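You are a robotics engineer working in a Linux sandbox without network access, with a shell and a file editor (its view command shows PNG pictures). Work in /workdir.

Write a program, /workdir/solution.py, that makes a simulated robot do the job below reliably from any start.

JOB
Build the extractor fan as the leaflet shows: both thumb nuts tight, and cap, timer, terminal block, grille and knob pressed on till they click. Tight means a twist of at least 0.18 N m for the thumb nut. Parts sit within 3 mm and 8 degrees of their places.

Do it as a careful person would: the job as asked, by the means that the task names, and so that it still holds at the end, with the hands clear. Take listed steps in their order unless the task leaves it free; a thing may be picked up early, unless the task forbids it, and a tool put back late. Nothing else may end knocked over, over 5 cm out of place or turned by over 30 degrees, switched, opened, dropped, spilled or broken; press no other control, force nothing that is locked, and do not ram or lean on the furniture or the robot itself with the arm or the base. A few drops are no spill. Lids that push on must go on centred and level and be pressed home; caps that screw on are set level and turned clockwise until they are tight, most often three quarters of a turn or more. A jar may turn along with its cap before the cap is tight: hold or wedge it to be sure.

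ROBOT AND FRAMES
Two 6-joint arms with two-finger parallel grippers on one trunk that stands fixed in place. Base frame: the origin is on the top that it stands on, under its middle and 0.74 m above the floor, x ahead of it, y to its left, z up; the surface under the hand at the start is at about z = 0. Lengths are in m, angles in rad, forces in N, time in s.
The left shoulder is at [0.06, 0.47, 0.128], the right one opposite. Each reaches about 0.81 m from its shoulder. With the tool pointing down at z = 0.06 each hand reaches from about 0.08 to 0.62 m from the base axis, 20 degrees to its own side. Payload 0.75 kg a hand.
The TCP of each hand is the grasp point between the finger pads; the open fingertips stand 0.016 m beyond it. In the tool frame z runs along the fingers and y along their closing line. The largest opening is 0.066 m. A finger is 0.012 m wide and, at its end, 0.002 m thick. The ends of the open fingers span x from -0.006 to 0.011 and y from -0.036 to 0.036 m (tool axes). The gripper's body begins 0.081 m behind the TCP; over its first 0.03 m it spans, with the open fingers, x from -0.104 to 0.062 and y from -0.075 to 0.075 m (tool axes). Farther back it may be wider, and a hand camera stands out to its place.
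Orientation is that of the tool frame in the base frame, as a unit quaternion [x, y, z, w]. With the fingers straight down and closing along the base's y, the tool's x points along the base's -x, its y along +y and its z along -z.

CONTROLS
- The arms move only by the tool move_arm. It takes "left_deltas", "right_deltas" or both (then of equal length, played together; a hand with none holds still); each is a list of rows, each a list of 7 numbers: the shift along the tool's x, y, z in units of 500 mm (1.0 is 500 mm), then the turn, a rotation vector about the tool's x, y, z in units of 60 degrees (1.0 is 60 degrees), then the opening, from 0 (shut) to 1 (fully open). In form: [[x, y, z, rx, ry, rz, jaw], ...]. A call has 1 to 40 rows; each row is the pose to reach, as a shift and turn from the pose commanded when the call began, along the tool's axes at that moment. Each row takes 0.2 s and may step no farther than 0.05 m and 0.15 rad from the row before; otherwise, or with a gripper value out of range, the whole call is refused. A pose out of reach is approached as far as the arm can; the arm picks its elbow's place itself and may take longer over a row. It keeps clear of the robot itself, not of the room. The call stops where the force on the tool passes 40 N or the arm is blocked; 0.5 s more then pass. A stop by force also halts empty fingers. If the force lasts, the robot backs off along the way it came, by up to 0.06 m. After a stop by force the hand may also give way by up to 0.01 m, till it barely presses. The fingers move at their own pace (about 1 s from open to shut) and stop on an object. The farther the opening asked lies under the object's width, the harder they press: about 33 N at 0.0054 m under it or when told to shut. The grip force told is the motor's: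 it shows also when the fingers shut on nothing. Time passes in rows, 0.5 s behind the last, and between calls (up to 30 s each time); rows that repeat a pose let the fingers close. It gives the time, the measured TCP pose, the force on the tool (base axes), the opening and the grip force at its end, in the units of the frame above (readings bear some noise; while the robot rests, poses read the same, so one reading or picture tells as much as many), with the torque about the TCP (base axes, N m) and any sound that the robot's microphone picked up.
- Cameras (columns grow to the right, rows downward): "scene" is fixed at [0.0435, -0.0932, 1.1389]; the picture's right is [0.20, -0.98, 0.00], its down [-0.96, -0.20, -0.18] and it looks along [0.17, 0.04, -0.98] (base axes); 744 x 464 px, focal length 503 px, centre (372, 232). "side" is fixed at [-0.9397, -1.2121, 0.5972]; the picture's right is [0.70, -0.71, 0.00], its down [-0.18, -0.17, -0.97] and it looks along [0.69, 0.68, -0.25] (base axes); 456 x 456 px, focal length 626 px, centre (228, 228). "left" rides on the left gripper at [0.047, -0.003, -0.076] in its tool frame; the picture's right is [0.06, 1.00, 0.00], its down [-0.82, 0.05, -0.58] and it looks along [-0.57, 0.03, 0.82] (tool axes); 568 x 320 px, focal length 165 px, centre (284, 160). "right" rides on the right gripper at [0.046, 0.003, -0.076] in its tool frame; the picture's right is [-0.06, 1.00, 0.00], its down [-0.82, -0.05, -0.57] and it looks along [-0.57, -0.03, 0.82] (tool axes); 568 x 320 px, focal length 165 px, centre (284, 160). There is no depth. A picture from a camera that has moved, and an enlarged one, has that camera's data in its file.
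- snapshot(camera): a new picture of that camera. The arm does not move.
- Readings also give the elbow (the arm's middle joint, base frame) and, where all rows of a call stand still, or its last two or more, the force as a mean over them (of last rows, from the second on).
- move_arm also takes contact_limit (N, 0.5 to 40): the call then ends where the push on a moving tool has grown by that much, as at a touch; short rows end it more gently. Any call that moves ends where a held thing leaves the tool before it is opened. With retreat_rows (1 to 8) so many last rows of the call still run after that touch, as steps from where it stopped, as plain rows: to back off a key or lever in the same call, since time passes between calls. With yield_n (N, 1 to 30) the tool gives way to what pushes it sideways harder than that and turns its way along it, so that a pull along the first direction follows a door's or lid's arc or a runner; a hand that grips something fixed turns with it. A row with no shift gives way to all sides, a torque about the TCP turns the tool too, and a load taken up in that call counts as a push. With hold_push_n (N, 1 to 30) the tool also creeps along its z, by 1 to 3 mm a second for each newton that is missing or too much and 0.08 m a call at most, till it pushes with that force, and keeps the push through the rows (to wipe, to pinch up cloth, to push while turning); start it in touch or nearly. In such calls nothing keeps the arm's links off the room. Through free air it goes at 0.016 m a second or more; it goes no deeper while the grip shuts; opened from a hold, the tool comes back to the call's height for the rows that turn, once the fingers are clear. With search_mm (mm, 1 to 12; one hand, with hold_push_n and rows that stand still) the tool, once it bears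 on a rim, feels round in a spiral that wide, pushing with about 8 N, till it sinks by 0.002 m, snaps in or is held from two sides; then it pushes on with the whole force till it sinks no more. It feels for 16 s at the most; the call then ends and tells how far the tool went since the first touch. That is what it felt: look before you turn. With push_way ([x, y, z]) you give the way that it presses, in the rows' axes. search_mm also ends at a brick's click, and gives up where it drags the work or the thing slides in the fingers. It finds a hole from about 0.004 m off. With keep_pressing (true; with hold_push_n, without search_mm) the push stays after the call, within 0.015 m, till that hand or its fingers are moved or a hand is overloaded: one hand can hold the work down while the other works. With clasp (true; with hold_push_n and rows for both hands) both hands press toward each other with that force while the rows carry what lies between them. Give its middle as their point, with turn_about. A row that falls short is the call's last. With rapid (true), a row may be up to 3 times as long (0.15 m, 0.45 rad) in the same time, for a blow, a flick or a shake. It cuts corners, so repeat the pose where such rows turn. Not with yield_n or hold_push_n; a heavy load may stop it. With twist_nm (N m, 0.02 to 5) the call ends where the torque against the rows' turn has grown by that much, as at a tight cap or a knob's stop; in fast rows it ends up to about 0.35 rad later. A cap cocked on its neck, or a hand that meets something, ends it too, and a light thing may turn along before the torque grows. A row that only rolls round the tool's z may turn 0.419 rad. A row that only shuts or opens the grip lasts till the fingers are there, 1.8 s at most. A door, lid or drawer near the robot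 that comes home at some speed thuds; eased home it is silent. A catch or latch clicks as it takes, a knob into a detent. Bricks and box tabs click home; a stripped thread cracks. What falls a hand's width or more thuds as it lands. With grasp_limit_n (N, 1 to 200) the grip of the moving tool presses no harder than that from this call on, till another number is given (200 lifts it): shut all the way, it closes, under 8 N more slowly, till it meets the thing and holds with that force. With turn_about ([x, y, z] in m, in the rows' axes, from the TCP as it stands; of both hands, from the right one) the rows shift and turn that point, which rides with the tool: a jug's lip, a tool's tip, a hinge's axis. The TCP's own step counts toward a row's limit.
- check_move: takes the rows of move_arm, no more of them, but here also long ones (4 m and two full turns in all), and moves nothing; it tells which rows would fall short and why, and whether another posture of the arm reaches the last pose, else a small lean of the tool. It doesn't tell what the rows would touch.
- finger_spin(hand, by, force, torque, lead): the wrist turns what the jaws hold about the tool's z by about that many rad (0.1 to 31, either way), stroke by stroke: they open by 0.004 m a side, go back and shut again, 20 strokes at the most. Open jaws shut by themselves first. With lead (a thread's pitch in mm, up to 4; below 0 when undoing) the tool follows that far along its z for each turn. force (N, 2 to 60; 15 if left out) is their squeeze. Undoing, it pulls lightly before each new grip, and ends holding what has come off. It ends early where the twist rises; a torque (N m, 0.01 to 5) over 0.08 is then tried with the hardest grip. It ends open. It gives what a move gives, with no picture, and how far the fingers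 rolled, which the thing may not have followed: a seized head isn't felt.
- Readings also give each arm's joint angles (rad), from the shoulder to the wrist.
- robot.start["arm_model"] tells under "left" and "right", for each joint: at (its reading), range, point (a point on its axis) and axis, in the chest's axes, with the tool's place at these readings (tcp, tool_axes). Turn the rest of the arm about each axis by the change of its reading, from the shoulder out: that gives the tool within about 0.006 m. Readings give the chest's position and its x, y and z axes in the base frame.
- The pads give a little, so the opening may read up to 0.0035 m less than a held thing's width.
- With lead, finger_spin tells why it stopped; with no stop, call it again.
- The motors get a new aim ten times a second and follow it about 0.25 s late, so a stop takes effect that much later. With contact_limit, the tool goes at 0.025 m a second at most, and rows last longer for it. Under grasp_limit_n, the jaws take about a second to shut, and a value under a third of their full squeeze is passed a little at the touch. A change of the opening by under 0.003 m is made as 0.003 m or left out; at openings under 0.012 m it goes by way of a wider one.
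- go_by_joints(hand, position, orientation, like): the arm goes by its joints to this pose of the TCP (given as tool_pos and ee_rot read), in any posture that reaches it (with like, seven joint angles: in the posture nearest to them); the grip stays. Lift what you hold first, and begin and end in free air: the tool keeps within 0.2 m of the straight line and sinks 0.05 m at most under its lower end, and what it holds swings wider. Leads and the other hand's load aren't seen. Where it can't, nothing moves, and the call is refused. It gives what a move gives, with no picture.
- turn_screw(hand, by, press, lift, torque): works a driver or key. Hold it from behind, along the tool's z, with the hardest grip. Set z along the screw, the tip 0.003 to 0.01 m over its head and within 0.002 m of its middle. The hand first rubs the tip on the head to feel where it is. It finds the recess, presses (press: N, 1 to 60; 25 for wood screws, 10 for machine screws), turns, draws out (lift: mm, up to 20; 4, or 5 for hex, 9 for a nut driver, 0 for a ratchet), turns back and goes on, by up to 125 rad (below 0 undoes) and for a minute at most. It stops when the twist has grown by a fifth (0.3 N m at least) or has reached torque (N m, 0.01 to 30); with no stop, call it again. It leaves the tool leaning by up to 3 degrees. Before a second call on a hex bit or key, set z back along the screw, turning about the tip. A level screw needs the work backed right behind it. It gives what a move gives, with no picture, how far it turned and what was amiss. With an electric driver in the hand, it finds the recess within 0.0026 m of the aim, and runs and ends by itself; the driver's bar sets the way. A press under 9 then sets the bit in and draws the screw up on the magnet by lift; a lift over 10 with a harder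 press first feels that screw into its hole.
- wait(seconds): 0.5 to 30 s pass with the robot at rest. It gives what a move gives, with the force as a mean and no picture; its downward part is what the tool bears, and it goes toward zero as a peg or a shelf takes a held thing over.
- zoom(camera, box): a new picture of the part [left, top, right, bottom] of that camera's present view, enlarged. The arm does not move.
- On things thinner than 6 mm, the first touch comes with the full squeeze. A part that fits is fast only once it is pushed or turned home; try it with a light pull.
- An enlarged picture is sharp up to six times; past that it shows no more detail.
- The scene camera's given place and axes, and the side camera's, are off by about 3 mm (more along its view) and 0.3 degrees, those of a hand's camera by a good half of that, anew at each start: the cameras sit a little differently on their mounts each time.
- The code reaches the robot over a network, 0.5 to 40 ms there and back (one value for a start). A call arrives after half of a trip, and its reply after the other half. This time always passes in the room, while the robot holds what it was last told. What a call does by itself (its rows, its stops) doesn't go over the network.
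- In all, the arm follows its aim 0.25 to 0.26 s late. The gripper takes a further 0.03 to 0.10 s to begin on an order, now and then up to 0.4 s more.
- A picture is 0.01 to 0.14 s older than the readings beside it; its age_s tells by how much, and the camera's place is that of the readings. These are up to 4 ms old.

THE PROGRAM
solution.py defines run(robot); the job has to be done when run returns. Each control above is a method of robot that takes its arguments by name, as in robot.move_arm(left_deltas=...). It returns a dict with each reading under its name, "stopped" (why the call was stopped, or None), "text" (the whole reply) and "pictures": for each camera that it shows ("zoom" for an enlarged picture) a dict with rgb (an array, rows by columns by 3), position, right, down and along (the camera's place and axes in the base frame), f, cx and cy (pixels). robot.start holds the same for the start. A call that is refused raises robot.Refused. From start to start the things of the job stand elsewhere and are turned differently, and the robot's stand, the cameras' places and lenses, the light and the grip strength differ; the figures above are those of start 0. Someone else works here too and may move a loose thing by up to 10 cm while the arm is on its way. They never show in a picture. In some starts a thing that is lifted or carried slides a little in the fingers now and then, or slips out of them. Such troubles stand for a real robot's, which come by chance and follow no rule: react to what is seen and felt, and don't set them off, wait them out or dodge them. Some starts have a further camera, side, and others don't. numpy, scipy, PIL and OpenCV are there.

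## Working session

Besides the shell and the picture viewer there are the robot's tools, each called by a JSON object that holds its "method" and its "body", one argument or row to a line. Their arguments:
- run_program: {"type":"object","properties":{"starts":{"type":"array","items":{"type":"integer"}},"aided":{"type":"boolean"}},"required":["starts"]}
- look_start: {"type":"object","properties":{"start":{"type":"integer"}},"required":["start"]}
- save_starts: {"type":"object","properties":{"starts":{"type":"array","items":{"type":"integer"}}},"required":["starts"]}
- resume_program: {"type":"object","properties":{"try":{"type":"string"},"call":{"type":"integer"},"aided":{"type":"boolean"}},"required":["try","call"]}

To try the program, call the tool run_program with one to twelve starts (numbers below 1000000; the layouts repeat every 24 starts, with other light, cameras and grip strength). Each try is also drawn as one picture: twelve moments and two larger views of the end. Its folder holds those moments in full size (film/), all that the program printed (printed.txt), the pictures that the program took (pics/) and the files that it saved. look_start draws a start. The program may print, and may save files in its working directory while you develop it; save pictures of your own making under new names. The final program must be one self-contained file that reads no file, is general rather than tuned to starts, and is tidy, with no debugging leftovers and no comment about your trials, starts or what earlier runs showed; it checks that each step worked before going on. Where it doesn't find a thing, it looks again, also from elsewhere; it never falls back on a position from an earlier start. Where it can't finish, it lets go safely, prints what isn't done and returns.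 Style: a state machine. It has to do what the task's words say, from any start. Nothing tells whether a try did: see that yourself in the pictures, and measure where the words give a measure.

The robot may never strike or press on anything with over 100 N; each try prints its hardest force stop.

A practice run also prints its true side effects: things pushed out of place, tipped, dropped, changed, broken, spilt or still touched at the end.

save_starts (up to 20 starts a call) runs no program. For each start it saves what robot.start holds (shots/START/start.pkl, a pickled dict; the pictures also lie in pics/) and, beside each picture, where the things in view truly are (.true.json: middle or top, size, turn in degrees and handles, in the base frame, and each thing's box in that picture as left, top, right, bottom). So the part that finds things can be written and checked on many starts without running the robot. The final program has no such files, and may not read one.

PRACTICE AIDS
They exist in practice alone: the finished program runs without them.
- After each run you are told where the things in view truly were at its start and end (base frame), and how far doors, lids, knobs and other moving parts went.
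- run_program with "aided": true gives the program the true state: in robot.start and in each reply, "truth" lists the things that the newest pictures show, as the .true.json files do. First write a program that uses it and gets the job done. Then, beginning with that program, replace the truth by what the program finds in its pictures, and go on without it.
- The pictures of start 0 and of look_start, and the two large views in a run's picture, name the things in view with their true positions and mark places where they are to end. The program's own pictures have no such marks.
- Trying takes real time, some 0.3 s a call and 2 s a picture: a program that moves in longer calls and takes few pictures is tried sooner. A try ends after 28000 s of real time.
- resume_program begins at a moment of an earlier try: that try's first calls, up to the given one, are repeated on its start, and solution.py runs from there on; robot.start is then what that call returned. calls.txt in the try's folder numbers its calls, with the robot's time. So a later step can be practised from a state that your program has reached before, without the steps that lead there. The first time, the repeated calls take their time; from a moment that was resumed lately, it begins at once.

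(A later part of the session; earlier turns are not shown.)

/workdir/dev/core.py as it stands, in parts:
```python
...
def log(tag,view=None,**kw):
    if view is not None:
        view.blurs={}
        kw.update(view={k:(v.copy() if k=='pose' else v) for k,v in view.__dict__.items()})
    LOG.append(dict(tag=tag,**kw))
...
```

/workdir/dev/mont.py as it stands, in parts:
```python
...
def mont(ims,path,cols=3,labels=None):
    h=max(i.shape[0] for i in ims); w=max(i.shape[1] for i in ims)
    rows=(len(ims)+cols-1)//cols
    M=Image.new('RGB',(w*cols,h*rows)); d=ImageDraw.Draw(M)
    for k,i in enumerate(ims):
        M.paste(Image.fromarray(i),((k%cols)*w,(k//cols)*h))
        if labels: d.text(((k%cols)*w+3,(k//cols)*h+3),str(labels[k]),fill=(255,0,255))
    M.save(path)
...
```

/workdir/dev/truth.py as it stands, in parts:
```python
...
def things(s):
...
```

```bash
cd /workdir; cat src/d_arm.py dev/dbg.py dev/e4.py
```

```text
# ---------------------------------------------------------------- the arms

JOINT_LOW = np.array([-3.0, -1.78, .2, -3.0, -1.78, -2.98])
JOINT_HIGH = np.array([3.0, 1.19, 3.04, 3.0, 2.15, 2.98])
JOINT_STIFFNESS = np.array([43, 265, 227, 78, 37, 10.4])        # N m / rad
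JOINT_DRAG = np.array([2, 14, 8.5, 3, 4, 4.5]) * 1e-3           # lag behind the aim from friction
UPPER_ARM, FOREARM, HAND = np.array([.05955, 0, .3]), .3, .2
FULL_OPENING = .066
# How far joint zeros, the arm's foot and the camera's mount may be from what the robot tells.
FLAW_SPREAD = np.r_[[.012] * 3, [.06] * 3, [.005] * 3, [.007] * 3, [.0017] * 3, [.003] * 3]
FINGER = np.array([(-7, -1, 17), (11, -1, 17), (-7, 4, 17), (11, 4, 17), (-25, 0, -40), (27, 0, -40),
                   (-25, 28, -40), (27, 28, -40)]) * MM
CARRIAGE = np.array(list(itertools.product((-30, 27), (0, 100), (-38, -55)))) * MM


class Trouble(Exception):
    """A step did not go as it should."""


class Arm:
    """One arm and its camera. All poses are true ones: the readings corrected for the arm's flaws."""

    def __init__(self, robot, side):
        self.robot, self.side = robot, side
        self.sign = -1 if side == 'left' else 1
        self.shoulder = np.array([.06, -self.sign * .47, .128])
        self.flaws = np.zeros(18)
        self.sounds = ''
        self.take(robot.start)
        self.jaw = self.opening
        self.aim = self.joints - self.sag(self.joints)
        self.wide = View(robot.start['pictures'][side])
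        self.mount = inv(self.told) @ self.wide.told

    # -- kinematics

    def chain(self, joints):
        """The ideal arm's tool pose, joint axes and points on them."""
        waist = turn_z(self.sign * joints[0])
        upper = waist @ turn_y(joints[1])
        fore = upper @ turn_y(joints[2])
        rolled = fore @ turn_z(self.sign * joints[3])
        hand = rolled @ turn_y(joints[4]) @ turn_z(self.sign * joints[5])
        elbow = self.shoulder + upper @ UPPER_ARM
        wrist = elbow + FOREARM * fore[:, 2]
        axes = [self.sign * UP, waist[:, 1], waist[:, 1], self.sign * fore[:, 2], rolled[:, 1],
                self.sign * hand[:, 2]]
        points = [self.shoulder, self.shoulder, elbow, wrist, wrist, wrist]
        return frame(hand, wrist + HAND * hand[:, 2]), np.array(axes), np.array(points)

    def ideal_joints(self, pose):
        x, y, z = pose[:3, 3] - HAND * pose[:3, 2] - self.shoulder
        upper, crook = norm(UPPER_ARM), np.arctan2(UPPER_ARM[0], UPPER_ARM[2])
        span = np.clip(norm([x, y, z]), .02, upper + FOREARM - 1e-6)
        heading = np.arctan2(y, x)
        lift = np.arctan2(np.hypot(x, y), z) - crook - np.arccos(
            (upper ** 2 + span ** 2 - FOREARM ** 2) / (2 * upper * span))
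        bend = np.pi + crook - np.arccos((upper ** 2 + FOREARM ** 2 - span ** 2) / (2 * upper * FOREARM))
        hand = (turn_z(heading) @ turn_y(lift + bend)).T @ pose[:3, :3]
        return np.array([self.sign * heading, lift, bend, self.sign * np.arctan2(hand[1, 2], hand[0, 2]),
                         np.arccos(np.clip(hand[2, 2], -1, 1)),
                         self.sign * np.arctan2(hand[2, 1], -hand[2, 0])])

    def foot(self, flaws):
        return moved(frame(None, self.shoulder), flaws[6:12]) @ frame(None, -self.shoulder)

    def pose_at(self, joints, flaws=None):
        flaws = self.flaws if flaws is None else flaws
        return self.foot(flaws) @ self.chain(joints + flaws[:6])[0]

    def camera_at(self, joints, flaws=None):
        flaws = self.flaws if flaws is None else flaws
        return self.pose_at(joints, flaws) @ moved(self.mount, flaws[12:])

    def joints_for(self, pose):
        return self.ideal_joints(inv(self.foot(self.flaws)) @ pose) - self.flaws[:6]

    def reaches(self, pose):
        joints = self.joints_for(pose)
        return bool((joints > JOINT_LOW).all() and (joints < JOINT_HIGH).all()
                    and joints[2] > .5 and joints[4] > .15)

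    def jacobian(self, joints):
        pose, axes, points = self.chain(joints + self.flaws[:6])
        return np.vstack([np.cross(axes, pose[:3, 3] - points).T, axes.T])

    def sag(self, joints):
        """How far the arm's own weight pulls the joints past their aim."""
        reach = norm((self.chain(joints)[2][3] - self.shoulder)[:2])
        return np.array([0, .038 * reach, .004, 0, 0, 0])

    @property
    def pose(self):
        return self.pose_at(self.joints)

    # -- moving

    def take(self, reply):
        self.reply = reply
        self.told = frame(Rotation.from_quat(reply[self.side + '_ee_rot']).as_matrix(),
                          reply[self.side + '_tool_pos'])
        self.joints = self.ideal_joints(self.told)
        self.opening = reply[self.side + '_opening']
        self.sounds += reply['text']

    def send(self, aims, **options):
        """Run the joints through these aims, in rows that the robot accepts."""
        rows, last = [], self.aim
        for aim in aims:
            change = between(self.chain(last)[0], self.chain(aim)[0])
            count = int(max(norm(change[:3]) / .04, norm(change[3:]) / .13)) + 1
            rows += list(np.linspace(last, aim, count + 1)[1:])
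            last = aim
        for first in range(0, len(rows), 22):
            origin, deltas = inv(self.chain(self.aim)[0]), []
            for self.aim in rows[first:first + 22]:
                change = between(np.eye(4), origin @ self.chain(self.aim)[0])
                deltas.append([*(change / np.repeat([.5, np.pi / 3], 3)).tolist(),
                               float(np.clip(self.jaw / FULL_OPENING, 0, 1))])
            self.take(self.robot.move_arm(**{self.side + '_deltas': deltas}, **options))
            if self.reply['stopped'] or 'out of reach' in self.reply['text']:
                self.aim = self.joints - self.sag(self.joints)
                raise Trouble(self.reply['stopped'] or 'a pose is out of reach')

    def travel(self, *poses, pace=.03):
        """Go through free air along straight lines, easing in and out."""
        way = [self.joints]
        for pose in poses:
            if not self.reaches(pose):
                raise Trouble('a pose is out of reach')
            start, goal = way[-1], self.joints_for(pose)
            origin = self.pose_at(start)[:3, 3]
            count = int(max(norm(pose[:3, 3] - origin) / pace, np.abs(goal - start).max() / (4 * pace))) + 2
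            for t in np.linspace(0, 1, count + 1)[1:]:
                t -= np.sin(2 * np.pi * t) / 12
                blend = start + t * (goal - start)
                straight = frame(self.pose_at(blend)[:3, :3], origin + t * (pose[:3, 3] - origin))
                joints = self.joints_for(straight)
                way.append(joints if self.reaches(straight) and np.abs(joints - blend).max() < 1 else blend)
        aims, lead = [], self.aim - self.joints + self.sag(self.joints)
        for before, joints in zip(way, way[1:]):
            lead = np.clip(lead + 8 * (joints - before), -JOINT_DRAG, JOINT_DRAG)
            aims.append(joints - self.sag(joints) + lead)
        self.send(aims + aims[-1:])

    def grip(self, opening, **options):
        self.jaw = opening
        self.send([self.aim] * 2, **options)

    # -- looking

    def look(self, points=None):
        """A picture from the hand's camera, enlarged so that it just holds these points."""
        self.wide.pose = self.camera_at(self.joints)
        view = photograph(self.robot, self.side, self.wide, points)
        view.joints = self.ideal_joints(view.told @ inv(self.mount))
        view.pose, view.tool = self.camera_at(view.joints), self.pose_at(view.joints)
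        for sign in (1, -1):
            for hull in (FINGER, CARRIAGE):
                view.cover(apply(view.tool, (hull + [0, self.opening / 2, 0]) * [1, sign, 1]), 2)
        return view

    def calibrate(self, sightings):
        """Find the flaws from pairs of joint readings and true camera poses, with their weights."""
        def misfit(scaled):
            return np.concatenate([scaled] + [
                weight @ between(camera, self.camera_at(joints, scaled * FLAW_SPREAD) @ offset)
                for joints, offset, camera, weight in sightings])

        scaled = self.flaws / FLAW_SPREAD
        for _ in range(3):
            now = misfit(scaled)
            slope = np.array([misfit(scaled + 1e-3 * unit) - now for unit in np.eye(18)]).T / 1e-3
            scaled -= np.linalg.lstsq(slope, now, rcond=None)[0]
        self.flaws = scaled * FLAW_SPREAD
        return norm(misfit(scaled)[18:].reshape(-1, 6), axis=1)


def photograph(robot, camera, wide, points=None):
    """A new picture, enlarged around these points; wide is the camera's whole view."""
    if points is not None:
        pixels = np.clip(wide.project(points), 0, wide.size)
        low, high = pixels.min(0), pixels.max(0)
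        size = wide.size * np.clip(((high - low) / wide.size).max(), 1 / 6, 1)
        if size[0] < .95 * wide.size[0]:
            corner = np.clip((low + high - size) / 2, 0, wide.size - size)
            box = [int(x) for x in (*corner, *(corner + size))]
            return View(robot.zoom(camera=camera, box=box)['pictures']['zoom'])
    return View(robot.snapshot(camera=camera)['pictures'][camera])


# ---- development helpers
import pickle,time
np.set_printoptions(precision=4,suppress=True,linewidth=200)
LOG=[]
def log(tag,view=None,**kw):
    if view is not None:
        view.blurs={}
        kw.update(view={k:(v.copy() if k=='pose' else v) for k,v in view.__dict__.items()})
    LOG.append(dict(tag=tag,**kw))
def save(): pickle.dump(LOG,open('log.pkl','wb'))
def unview(d):
    v=View.__new__(View); v.__dict__.update(d); v.blurs={}; return v
def mm(c): return (np.asarray(c)*[1e3,1e3,1e3,57.3,57.3,57.3][:len(c)]).round(1)
def draw(view,items,scale=1.5,others=()):
    im=cv2.resize(view.rgb,None,fx=scale,fy=scale,interpolation=cv2.INTER_CUBIC)
    m=cv2.resize(view.clear,None,fx=scale,fy=scale)==0; im[m]=im[m]//2+np.array([40,0,0],np.uint8)
    for shape,M in items:
        e=Edges(view,shape,M,others,3000)
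        for (u,v),k in zip(view.project(apply(M,e.points))*scale,np.isnan(e.steps[:,0])):
            cv2.circle(im,(int(u*16-8),int(v*16-8)),10,(0,255,255) if k else (255,0,255),-1,cv2.LINE_AA,4)
    return im
def true_pose(t): return upright([*t['centre'][:2],t.get('foot_top_z',[0])[0]],t.get('yaw',0)*DEG)
PLATE=plate_shape()
BOX=np.array(list(itertools.product((-.11,.11),(-.09,.09),(0,.03))))
def calib(arm,plate,views):
    S=[]
    for k,(yaw,lean,z,back) in enumerate(views):
        for pull in np.arange(0,.2,.02):
            c=plate[:3,3]; d=c-arm.shoulder; a=np.arctan2(d[1],d[0])
            p=c-turn_z(a+yaw*DEG)[:,0]*back-turn_z(a)[:,0]*pull+z*UP
            P=tool_pose(p,a+yaw*DEG,lean*DEG)
            if arm.reaches(raised(P,.02)): break
        arm.travel(P)
        v=arm.look(apply(plate,BOX*(1.2 if k<2 else 1)))
        t0=time.process_time(); M=plate
        if k<3:
            best=max(((*best_shift(v,PLATE,M,45 if k==0 else 25),M) for M in [moved(plate,np.array([0,0,dz,0,0,a])) for a in((-.1,-.05,0,.05,.1) if k==0 else(0,)) for dz in(-.012,0,.012)]),key=lambda x:x[0])
            M=shifted_in(v,best[2],best[1])
        M,sc,C=fit([v],PLATE,M,[.02]*3+[.1]*3,(8,6,4,2.5,2.5))
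        W=inv(np.linalg.cholesky(C+np.diag(np.square([.0003]*3+[.0025]*3))))
        S.append((v.joints,inv(v.pose)@M,plate,W)); r=arm.calibrate(S)
        print(arm.side,k,'pull',pull,'score %.2f'%sc,mm(between(plate,M)),r.round(1),'%.1f s'%(time.process_time()-t0))
        log('cal',v,M=M)
    print(np.degrees(arm.flaws[:6]).round(1),mm(arm.flaws[6:12]),mm(arm.flaws[12:]))
def run(robot):
    try: main(robot)
    finally: save()
def main(robot):
    L,R=Arm(robot,'left'),Arm(robot,'right')
    tr={t['name']:true_pose(t) for t in robot.start['truth']}
    plate=tr['fan back plate']
    V=[(0,0,.2,.03),(60,0,.17,.02),(130,0,.16,.02),(60,25,.16,.1),(0,-20,.15,-.04),(-60,20,.16,.09),(-130,0,.16,.02),(-30,25,.15,.1)]
    calib(L,plate,V)
    L.travel(tool_pose([.3,.35,.2]))
    calib(R,plate,[(0,15,.2,.09),(50,0,.17,.02),(130,0,.16,.02),(50,25,.16,.1),(0,35,.15,.14),(-50,20,.16,.09),(-130,0,.16,.02),(-20,25,.15,.1)])
    H=tr['fan hood']; c=H[:3,3]
    R.travel(tool_pose([.3,-.15,.22]))
    for yaw,lean,z,back in [(0,0,.2,.02),(50,0,.19,.02),(90,0,.19,.02),(150,0,.19,.02),(100,30,.15,.13),(50,35,.13,.14),(0,35,.13,.14),(-40,30,.14,.13),(-70,0,.16,0.)]:
        P=tool_pose(c*[1,1,0]-turn_z(yaw*DEG)[:,0]*back+z*UP,yaw*DEG,lean*DEG)
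        if not R.reaches(P): continue
        R.travel(P); log('hood',R.look(apply(H,BOX+[0,0,.04])),M=H); log('hoodz',R.look(apply(H,BOX*[.55,.55,.7]+[.015,.01,.06])),M=H)
    for t in robot.start['truth']:
        if t['name'] in('filter pad','thumb nut'):
            M=true_pose(t); c=M[:3,3]
            for lean,yaw in((0,60),(25,0)):
                R.travel(tool_pose(c*[1,1,0]+.16*UP,yaw*DEG)); R.travel(tool_pose(c+.075*UP-turn_z(yaw*DEG)[:,0]*lean*.0015,yaw*DEG,lean*DEG))
                log(t['name'],R.look(c+BOX*(.35 if 'pad' in t['name'] else .2)),M=M)
            R.travel(raised(R.pose,.08))
    R.travel(tool_pose([.3,-.2,.2],1.))
    R.travel(tool_pose([.3,-.02,.2],90*DEG,60*DEG))
    for yaw,jaw in [(0,.066),(-90,.066),(-90,.025),(-90,0),(-180,0),(-135,.04),(-45,.04)]:
        L.jaw=jaw; L.travel(tool_pose([.3,.17,.14],yaw*DEG)); L.grip(jaw); R.grip(.066)
        log('grip',R.look(apply(L.pose,np.array(list(itertools.product((-.1,.1),(-.08,.08),(-.15,.02)))))),tool=L.pose,opening=L.opening)
        log('gripz',R.look(apply(L.pose,np.array(list(itertools.product((-.02,.02),(-.03,.03),(-.07,.02)))))),tool=L.pose,opening=L.opening)
        log('own',L.look(),opening=L.opening);  log('ownz',L.look(apply(L.pose,BOX*.3)),opening=L.opening)
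    R.travel(tool_pose([.3,-.2,.2],1.))
    for t in robot.start['truth']:
        if t['name'] in ['fan motor','impeller','spinner cap','timer module','terminal block','round grille','timer knob','capacitor']:
            M=true_pose(t); c=M[:3,3]; L.jaw=.066
            for lean,yaw in((0,0),(25,-40),(25,30)):
                P=tool_pose(c+(.04+t['size'][2])*UP-turn_z(yaw*DEG)[:,0]*lean*.0015,yaw*DEG,lean*DEG); P[2,3]=max(P[2,3],.07)
                if not L.reaches(P): continue
                L.travel(raised(P,.03),P)
                log(t['name'],L.look(c+np.array(list(itertools.product(*[(-.008-max(t['size'][:2])/2,.008+max(t['size'][:2])/2)]*2,(0,t['size'][2]))))),M=M,truth=t)
            L.travel(raised(L.pose,.04))
```

```bash
cd /workdir; cat dev/t10.py; echo ------; cat dev/t12.py; cat dev/truth.py dev/mont.py; ls runs; cat dev/e5.py
```

```text
from ba2 import *
L=pickle.load(open('../runs/010_start5/log.pkl','rb'))
def hood(g):
    s=Shape(1.5).box(0,0,g.W,g.L,0,g.h,WHITE)
    for x,y in STUDS: s.lathe([(g.hr,g.h+.05),(0,g.h+.05)],DARK,x,y)
    s.lathe([(g.ro,g.h),(g.ro,g.rh),(g.ri,g.rh),(g.ri,g.h)],WHITE,*AXIS)
    s.lathe([(g.op,g.h+.05),(0,g.h+.05)],DARK,*AXIS)
    for a in(0,np.pi/2): s.box(*AXIS,2*g.op,g.bw,g.h-3,g.h+.1,WHITE,a,'ridge')
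    s.box(g.bx,g.by,g.bdx,g.bdy,g.h,g.bh,WHITE,edges='top foot')
    s.lathe([(g.sr,g.bh),(g.sr,g.sh-.7),(g.sr-.7,g.sh),(0,g.sh)],(150,150,145),g.sx,g.sy,soft=(1,))
    return s
data=[[[unview(a['view']),unview(b['view'])],a['M'].copy()] for a,b in zip([l for l in L if l['tag']=='hood'],[l for l in L if l['tag']=='hoodz'])]
P=dict(W=200,L=160,h=61,hr=4,ro=34,ri=30,rh=71,op=26,bw=3.5,bx=53,by=25,bdx=36,bdy=85,bh=75,sr=3,sh=85,sx=53,sy=40)
P,m=bundle(hood,P,data,list(P),spread=[.001,.001,.0003,.002,.002,.01])
mont([draw(data[i][0][j],[(m,data[i][1])]) for i,j in((1,0),(4,0),(5,0),(2,1),(4,1),(7,1))],'/tmp/a.png',2)
------
from ba2 import *
L=pickle.load(open('../runs/010_start5/log.pkl','rb'))
BRASS=(200,150,40); RED=(205,45,40); TEAL=(50,150,135); PAD=(90,130,205)
def motor(g): return Shape(.7).lathe([(21,0),(21,g.b0,(80,60,20)),(21,g.b1,ANY),(21,g.h-g.c,(170,170,165)),(21-g.c2,g.h,(215,210,200)),(g.cr,g.h,BRASS),(g.cr,g.ch),(3,g.ch,ANY),(3,g.top-1),(g.tr,g.top),(0,g.top)],ANY)
def imp(g):
    s=Shape(.7).lathe([(g.R,0),(g.R,g.t),(g.r,g.t),(g.r,g.h-g.c),(g.r-g.c,g.h),(g.b,g.h,(5,5,5)),(g.b,0)],DARK,soft=(6,))
    return s
def cap(g): return Shape(.5).lathe([(g.r,0),(g.r,g.h),(g.r*.87,g.h+g.d*.5),(g.r*.5,g.h+g.d*.87),(0,g.h+g.d)],RED,soft=(2,3))
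def knob(g): return Shape(.5).lathe([(g.r,0),(g.r,g.h-g.c),(g.r-g.c2,g.h),(0,g.h)],TEAL)
def capa(g): return Shape(.5).lathe([(g.r,0),(g.r,g.b0,(30,30,30)),(g.r,g.b1,(190,190,175)),(g.r,g.h-g.c,(215,210,195)),(g.r-g.c2,g.h,WHITE),(0,g.h)],(190,190,175))
def pad(g): return Shape(1).lathe([(g.r,0),(g.r,g.h-g.c),(g.r-g.c2,g.h),(0,g.h)],PAD)
def nut(g): return Shape(.5).lathe([(g.r,0),(g.r,g.h-g.c),(g.r-g.c2,g.h),(g.b,g.h,(5,5,5)),(g.b,0)],DARK,soft=(4,))
def grille(g):
    s=Shape(.8).lathe([(g.R,0),(g.R,g.h),(g.r1,g.h,DARK),(g.r2,g.h,WHITE),(g.r3,g.h,DARK),(g.r4,g.h,WHITE),(g.r5,g.h,DARK),(g.br,g.h,WHITE),(g.br,g.H-g.c),(g.br-g.c2,g.H),(0,g.H)],WHITE)
    return s
def timer(g):
    s=Shape(.7).box(0,0,g.a,g.b,0,g.h,BLUE)
    for y in(-g.y,g.y): s.lathe([(g.r,g.h),(g.r,g.h+g.t),(0,g.h+g.t)],WHITE,0,y,soft=(0,))
    return s
S={'fan motor':(motor,dict(b0=10,b1=14,h=21,c=1.5,c2=1,cr=7,ch=22.5,top=51,tr=2)),'impeller':(imp,dict(R=45,t=2,r=13,h=19,c=.7,b=3.3)),'spinner cap':(cap,dict(r=10,h=9.5,d=4.5)),
'timer knob':(knob,dict(r=11.3,h=14,c=1.3,c2=1.3)),'capacitor':(capa,dict(r=11,h=38,c=1.2,c2=1,b0=28,b1=30)),'filter pad':(pad,dict(r=29.3,h=17,c=1.5,c2=1)),'thumb nut':(nut,dict(r=13.5,h=15,c=1,c2=1,b=3.3)),
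'round grille':(grille,dict(R=37.5,h=15,r1=33.5,r2=29,r3=25.5,r4=21,r5=17.5,br=13,H=35,c=2,c2=1.5)),'timer module':(timer,dict(a=26,b=40,h=32,y=9,r=3.5,t=.2))}
import sys
ims=[]
for n,(f,P) in S.items():
    ls=[l for l in L if l['tag']==n]
    if n=='thumb nut': data=[[[unview(l['view']) for l in ls[k:k+2]],ls[k]['M'].copy()] for k in(0,2)]
    else: data=[[[unview(l['view']) for l in ls],ls[0]['M'].copy()]]
    print(n)
    P,m=bundle(f,P,data,list(P),spread=[.001,.001,.0003,.002,.002,.01])
    ims.append(draw(data[0][0][1],[(m,data[0][1])],1.5)[:,180:-180])
mont(ims,'/tmp/a.png',3)
import json,glob,numpy as np
def things(s):
    d={}
    for f in sorted(glob.glob(f'/workdir/shots/{s}/pics/*.true.json')):
        for t in json.load(open(f))['things']:
            k=t['name']
            if k=='thumb nut':
                k='nut1' if 'nut1' not in d or d['nut1']['centre']==t['centre'] else 'nut2'
            d.setdefault(k,t)
    return d
import sys,pickle,numpy as np
from PIL import Image,ImageDraw
def mont(ims,path,cols=3,labels=None):
    h=max(i.shape[0] for i in ims); w=max(i.shape[1] for i in ims)
    rows=(len(ims)+cols-1)//cols
    M=Image.new('RGB',(w*cols,h*rows)); d=ImageDraw.Draw(M)
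    for k,i in enumerate(ims):
        M.paste(Image.fromarray(i),((k%cols)*w,(k//cols)*h))
        if labels: d.text(((k%cols)*w+3,(k//cols)*h+3),str(labels[k]),fill=(255,0,255))
    M.save(path)
if __name__=='__main__':
    L=pickle.load(open(sys.argv[1],'rb'))
    idx=eval(sys.argv[2]); 
    mont([L[i]['pic']['rgb'] for i in idx],sys.argv[3],int(sys.argv[4]) if len(sys.argv)>4 else 3,[f"{i} {L[i]['tag']}" for i in idx])
002_start0
003_start0
004_start0
005_start0
005_start3
005_start5
006_start0
006_start14
006_start3
006_start6
007_start0
007_start14
007_start3
007_start6
008_start0
008_start3
009_start14
009_start5
010_start5
011_start5
def err(A,P):
    e=between(P,A.pose); d=P[:3,3]-A.shoulder; R=turn_z(-np.arctan2(d[1],d[0])); return mm(np.r_[R@e[:3],R@e[3:]])
def run(robot):
    try: main(robot)
    finally: save()
def main(robot):
    A=Arm(robot,'left'); rng=np.random.default_rng(0)
    for trial in range(18):
        P=tool_pose([rng.uniform(.2,.35),rng.uniform(.02,.14),.115],rng.uniform(-2.5,.5)); goal=A.joints_for(P)
        down=A.joints_for(raised(P,-MM))-goal; sg=np.where(np.abs(down)>3e-4,np.sign(down),[1,0,0,1,0,1])
        A.travel(raised(P,.05),raised(P,.012)); A.travel(P,pace=.004); E=[err(A,P)]
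        mode=trial%3
        if mode==0:
            head=sg*(np.abs(down)>3e-4)
            for k in range(6):
                e=goal-A.joints; s=np.sign(e)*(np.abs(e)>8e-4); q=A.joints
                A.send([A.aim+e+(s-head)*np.abs(s)*.7*JOINT_DRAG]*2); head=np.where(s!=0,s,head); E.append(err(A,P))
            for k in range(2):
                A.send([A.aim+down*2+(sg-head)*(np.abs(down)>3e-4)*.7*JOINT_DRAG]*2); head=sg; E.append(err(A,raised(P,-2*MM*(k+1))))
        elif mode==1:
            bias=0*goal
            for k in range(5):
                base=goal-A.sag(goal)+bias; back=-down*6-sg*np.array([5,0,0,9,0,9])*1e-3
                A.send([base+back-sg*JOINT_DRAG]*2+[base+back*t+sg*JOINT_DRAG for t in(.8,.6,.4,.2,0,0)]); E.append(err(A,P)); bias+=goal-A.joints
            for k in range(2):
                A.send([A.aim+down*2]*2); E.append(err(A,raised(P,-2*MM*(k+1))))
        else:
            for k in range(5):
                e=between(A.pose,P); J=A.jacobian(A.joints); dq=np.zeros(6); dq[[0,4]]=np.linalg.lstsq(J[:2][:,[0,4]],e[:2],rcond=None)[0]
                a=A.aim+dq; w=np.array([7,0,0,0,14,0])*1e-3
                A.send([a+w,a-w*.9,a+w*.75,a-w*.6,a+w*.45,a-w*.3,a+w*.15,a]); E.append(err(A,P))
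            z=A.pose[2,3]-P[2,3]
            for k in range(2):
                A.send([A.aim+down*2]*2); E.append(err(A,raised(P,z-2*MM*(k+1))))
        log('t',mode=mode,E=E)
```

View /workdir/start0/pics/000_scene.png

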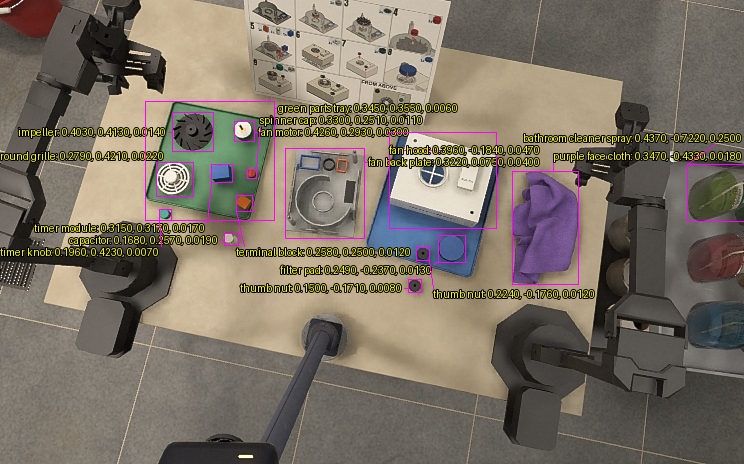

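View /workdir/shots/5/pics/000_scene.png

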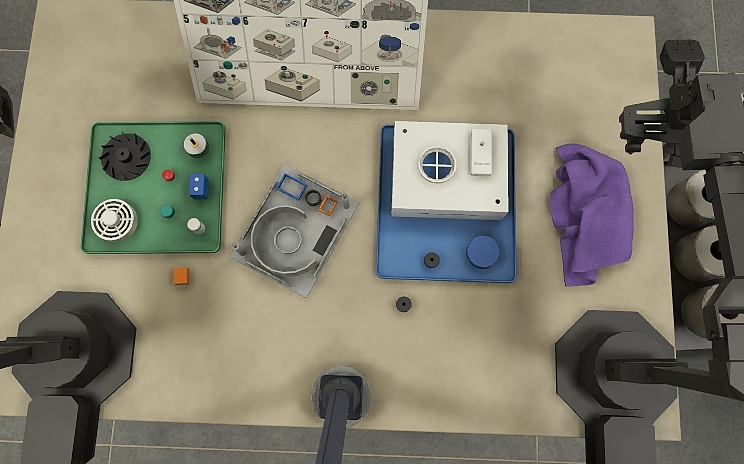

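```bash
cd /workdir/dev; python -c "
from truth import *
for s in range(20):
    d=things(s)
    out=[]
    for k in ['fan back plate','fan hood','filter pad','nut1','nut2','fan motor','impeller','round grille','spinner cap','timer knob','capacitor','terminal block','timer module']:
        if k in d:
            t=d[k]; out.append('%s(%d,%d%s)'%(k.split()[-1][:4],t['centre'][0]*1e3,t['centre'][1]*1e3,(',%d'%t.get('yaw',0)+('T' if t.get('tilt',0)>30 else '')) if k in('fan back plate','fan hood','terminal block','timer module') else ''))
    print(s,' '.join(out))
print(things(0)['terminal block'],things(0)['timer module'],things(0)['fan hood'],things(0)['fan back plate'])
print(json.load(open('/workdir/shots/0/pics/000_scene.true.json')).keys())
"; cat ../runs/011_start5/calls.txt | head -5; ls ../runs/011_start5 ../pics
```

```text
0 plat(322,75,5) hood(396,-184,-95) pad(249,-237) nut1(150,-171) nut2(224,-176) moto(426,293) impe(403,413) gril(279,421) cap(330,251) knob(196,423) capa(168,257) bloc(258,250,-20T) modu(315,317,-70T)
1 plat(397,138,-167) hood(407,-124,-90) pad(264,-189) nut1(173,-148) nut2(232,-126) moto(437,349) impe(419,482) gril(279,498) cap(440,400) knob(330,416) capa(186,360) bloc(202,306,-116T) modu(357,338,-90)
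2 plat(325,96,-74) hood(400,-175,-90) pad(83,-176) nut1(157,-136) nut2(240,-167) moto(420,280) impe(403,413) gril(280,434) cap(290,291) knob(198,407) capa(166,307) bloc(237,332,170T) modu(340,270,-90)
3 plat(264,93,-156) hood(409,-171,-90) pad(267,-236) nut1(179,-72) nut2(189,-149) moto(414,300) impe(406,434) gril(283,450) cap(363,354) knob(313,362) capa(168,351) bloc(169,284,-37T) modu(305,303,-68T)
4 plat(396,79,171) hood(400,-175,-90) pad(258,-240) nut1(166,-197) nut2(152,-90) moto(421,300) impe(401,433) gril(292,426) cap(415,359) knob(315,353) capa(176,289) bloc(276,278,-166T) modu(355,293,-70T)
5 plat(290,100,-26) hood(400,-175,-90) pad(258,-240) nut1(240,-149) nut2(160,-101) moto(439,290) impe(416,423) gril(292,425) cap(382,338) knob(313,332) capa(285,274) bloc(196,296,95T) modu(360,277,-87)
6 plat(357,142,19) hood(408,-116,-87) pad(270,-190) nut1(187,-153) nut2(165,-38) moto(420,330) impe(418,480) gril(279,471) cap(364,353) knob(315,385) capa(265,320) bloc(169,376,24T) modu(313,334,-18T)
7 plat(316,84,19) hood(400,-175,-90) pad(258,-248) nut1(156,-122) nut2(169,-68) moto(420,288) impe(418,423) gril(296,445) cap(371,344) knob(304,369) capa(177,279) bloc(268,278,11T) modu(336,301,-26T)
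8 plat(384,124,0) hood(409,-132,-90) pad(267,-197) nut1(184,-84) nut2(253,-61) moto(425,335) impe(406,467) gril(282,473) cap(369,384) knob(319,388) capa(180,315) bloc(244,378,24T) modu(345,323,-89)
9 plat(383,76,10) hood(401,-186,-95) pad(254,-238) nut1(269,-89) nut2(191,-164) moto(420,280) impe(403,413) gril(279,421) cap(435,332) knob(195,402) capa(174,319) bloc(279,329,56T) modu(325,322,-62T)
10 plat(269,92,-101) hood(400,-175,-90) pad(258,-240) nut1(162,-66) nut2(178,-213) moto(421,284) impe(421,434) gril(294,437) cap(371,339) knob(322,348) capa(172,326) bloc(177,367,1T) modu(341,281,-95)
11 plat(277,97,152) hood(408,-182,-92) pad(263,-242) nut1(160,-98) nut2(241,-140) moto(432,306) impe(414,419) gril(279,421) cap(396,249) knob(323,328) capa(172,343) bloc(175,292,-167T) modu(340,270,-90)
12 plat(402,86,-88) hood(400,-175,-90) pad(258,-240) nut1(167,-93) nut2(162,-206) moto(416,322) impe(403,428) gril(279,421) cap(365,330) knob(188,491) capa(282,351) bloc(196,357,77T) modu(318,259,-64T)
13 plat(376,84,23) hood(400,-175,-90) pad(258,-240) nut1(165,-214) nut2(272,-106) moto(420,280) impe(403,413) gril(279,421) cap(351,244) knob(315,335) capa(271,321) bloc(203,331,-111T) modu(430,332,-10T)
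14 plat(299,87,94) hood(408,-173,-89) pad(268,-241) nut1(296,-82) nut2(187,-67) moto(431,288) impe(412,421) gril(288,428) cap(426,348) knob(320,355) capa(276,277) bloc(260,316,42T) modu(351,278,-89)
15 plat(412,98,-86) hood(400,-175,-90) pad(258,-240) nut1(166,-210) nut2(165,-76) moto(420,280) impe(403,413) gril(287,387) cap(365,330) knob(307,491) capa(265,270) bloc(179,278,136T) modu(340,270,-90)
16 plat(383,75,170) hood(400,-175,-90) pad(258,-240) nut1(165,-148) nut2(156,-209) moto(420,280) impe(403,413) gril(279,421) cap(375,337) knob(199,382) capa(181,283) bloc(243,329,-86T) modu(331,259,-60T)
17 plat(340,87,-95) hood(410,-166,-86) pad(273,-241) nut1(277,-124) nut2(176,-126) moto(420,280) impe(403,413) gril(286,412) cap(394,336) knob(315,335) capa(259,258) bloc(195,336,-97T) modu(324,263,-79T)
18 plat(288,105,-90) hood(392,-178,-89) pad(251,-245) nut1(275,-94) nut2(154,-174) moto(420,280) impe(388,417) gril(279,421) cap(365,330) knob(329,335) capa(249,325) bloc(198,291,-82T) modu(329,279,-62T)
19 plat(359,73,-9) hood(400,-175,-90) pad(258,-240) nut1(171,-71) nut2(186,-147) moto(420,280) impe(403,413) gril(279,421) cap(454,329) knob(326,345) capa(258,325) bloc(179,320,3T) modu(354,262,-47T)
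{'name': 'terminal block', 'centre': [0.258, 0.25, 0.012], 'size': [0.024, 0.016, 0.028], 'yaw': -20.0, 'tilt': 90, 'foot_top_z': [0.004, 0.02]} {'name': 'timer module', 'centre': [0.315, 0.317, 0.017], 'size': [0.026, 0.04, 0.032], 'yaw': -70.0, 'tilt': 90, 'foot_top_z': [0.004, 0.03], 'box': [201, 0, 238, 19]} {'name': 'fan hood', 'centre': [0.396, -0.184, 0.047], 'size': [0.2, 0.16, 0.085], 'yaw': -95.0, 'tilt': 0, 'foot_top_z': [0.004, 0.089], 'box': [0, 66, 18, 93]} {'name': 'fan back plate', 'centre': [0.322, 0.075, 0.04], 'size': [0.2, 0.16, 0.08], 'yaw': 5.0, 'tilt': 0, 'foot_top_z': [0.0, 0.08], 'box': [0, 0, 141, 66]}
dict_keys(['time_s', 'things'])
1 5.0 s move_arm
2 7.1 s move_arm
3 8.7 s move_arm
4 9.6 s move_arm
5 10.5 s move_arm
../pics:

../runs/011_start5:
calls.txt
film
film.png
log.pkl
pics
printed.txt
solution.py
```

```bash
cd /workdir/dev; python -c "
from core import *
from mont import mont
L=pickle.load(open('../runs/010_start5/log.pkl','rb'))
ims=[]
for n in ['impeller','terminal block','thumb nut','round grille']:
    ls=[l for l in L if l['tag']==n]
    ims+=[l['view']['rgb'] for l in ls[:3]]
mont(ims,'/tmp/a.png',3)
"; cat ba2.py
```

```text
from core import *
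from mont import mont
COUNTS=[None,[]]
def steps(self,length):
    n=max(2,int(length/self.spacing)) if COUNTS[0] is None else COUNTS[0][len(COUNTS[1])]
    COUNTS[1].append(n); return (np.arange(n)+.5)/n
def bundle(build,P,data,free,reaches=(12,12,10,8,6,6,4,4,3,3,2.5,2.5),spread=[.003,.003,.0004,.004,.004,.1],psig=2.):
    old=Shape.steps; Shape.steps=steps
    P=dict(P); P0=dict(P); M0=[d[1].copy() for d in data]
    G=lambda p:type('G',(),p)
    for reach in reaches:
        COUNTS[:]=None,[]; m=build(G(P)); ns=COUNTS[1]; ms=[]
        for k in free: COUNTS[:]=ns,[]; ms.append(build(G({**P,k:P[k]+.01})))
        H=np.eye(len(free))/psig**2; g=np.array([P0[k]-P[k] for k in free])/psig**2; keep=[]; tot=[]
        for d,Mp in zip(data,M0):
            vs,M=d[:2]; Js=[];Ks=[];rs=[];ws=[]
            for v in vs:
                COUNTS[:]=None,[]; e=Edges(v,m,M,limit=3000); no=COUNTS[1]
                if not len(e): continue
                e.match(M,reach); r,J=e.misfit(M); uv=v.project(apply(M,e.points)); o=apply(inv(M),v.pose[:3,3]); K=[]
                COUNTS[:]=None,[]; n0=len(m.outline(o)[0])
                for mk in ms:
                    COUNTS[:]=no+[3]*20,[]; Xk=mk.outline(o)[0]
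                    K.append(((v.project(apply(M,Xk[e.index]))-uv)*e.across).sum(1)/.01 if len(Xk)==n0 else 0*r)
                Js.append(J); Ks.append(np.array(K).T); rs.append(r); ws.append(e.weight/(1+(r/(reach*.45))**2)**2)
            J,K,r,w=np.vstack(Js),np.vstack(Ks),np.concatenate(rs),np.concatenate(ws); tot.append(w.mean()); w=w*.2
            Li=np.diag(1/np.square(spread)); A=inv(J.T@(J*w[:,None])+Li); B=J.T@(K*w[:,None]); b=J.T@(w*r)+Li@between(M,Mp)
            H+=K.T@(K*w[:,None])-B.T@A@B; g+=K.T@(w*r)-B.T@A@b; keep.append((A,B,b))
        dp=np.linalg.solve(H,g)
        for k,x in zip(free,dp): P[k]+=x
        for d,(A,B,b) in zip(data,keep): d[1]=moved(d[1],A@(b-B@dp))
    Shape.steps=old
    print('score',np.round(tot,2),'shift',[mm(between(a,d[1])) for a,d in zip(M0,data)][:3])
    print(', '.join(f'{k}={P[k]:.2f}({s:.2f})' for k,s in zip(free,np.sqrt(np.diag(inv(H))))))
    return P,build(G(P))
```

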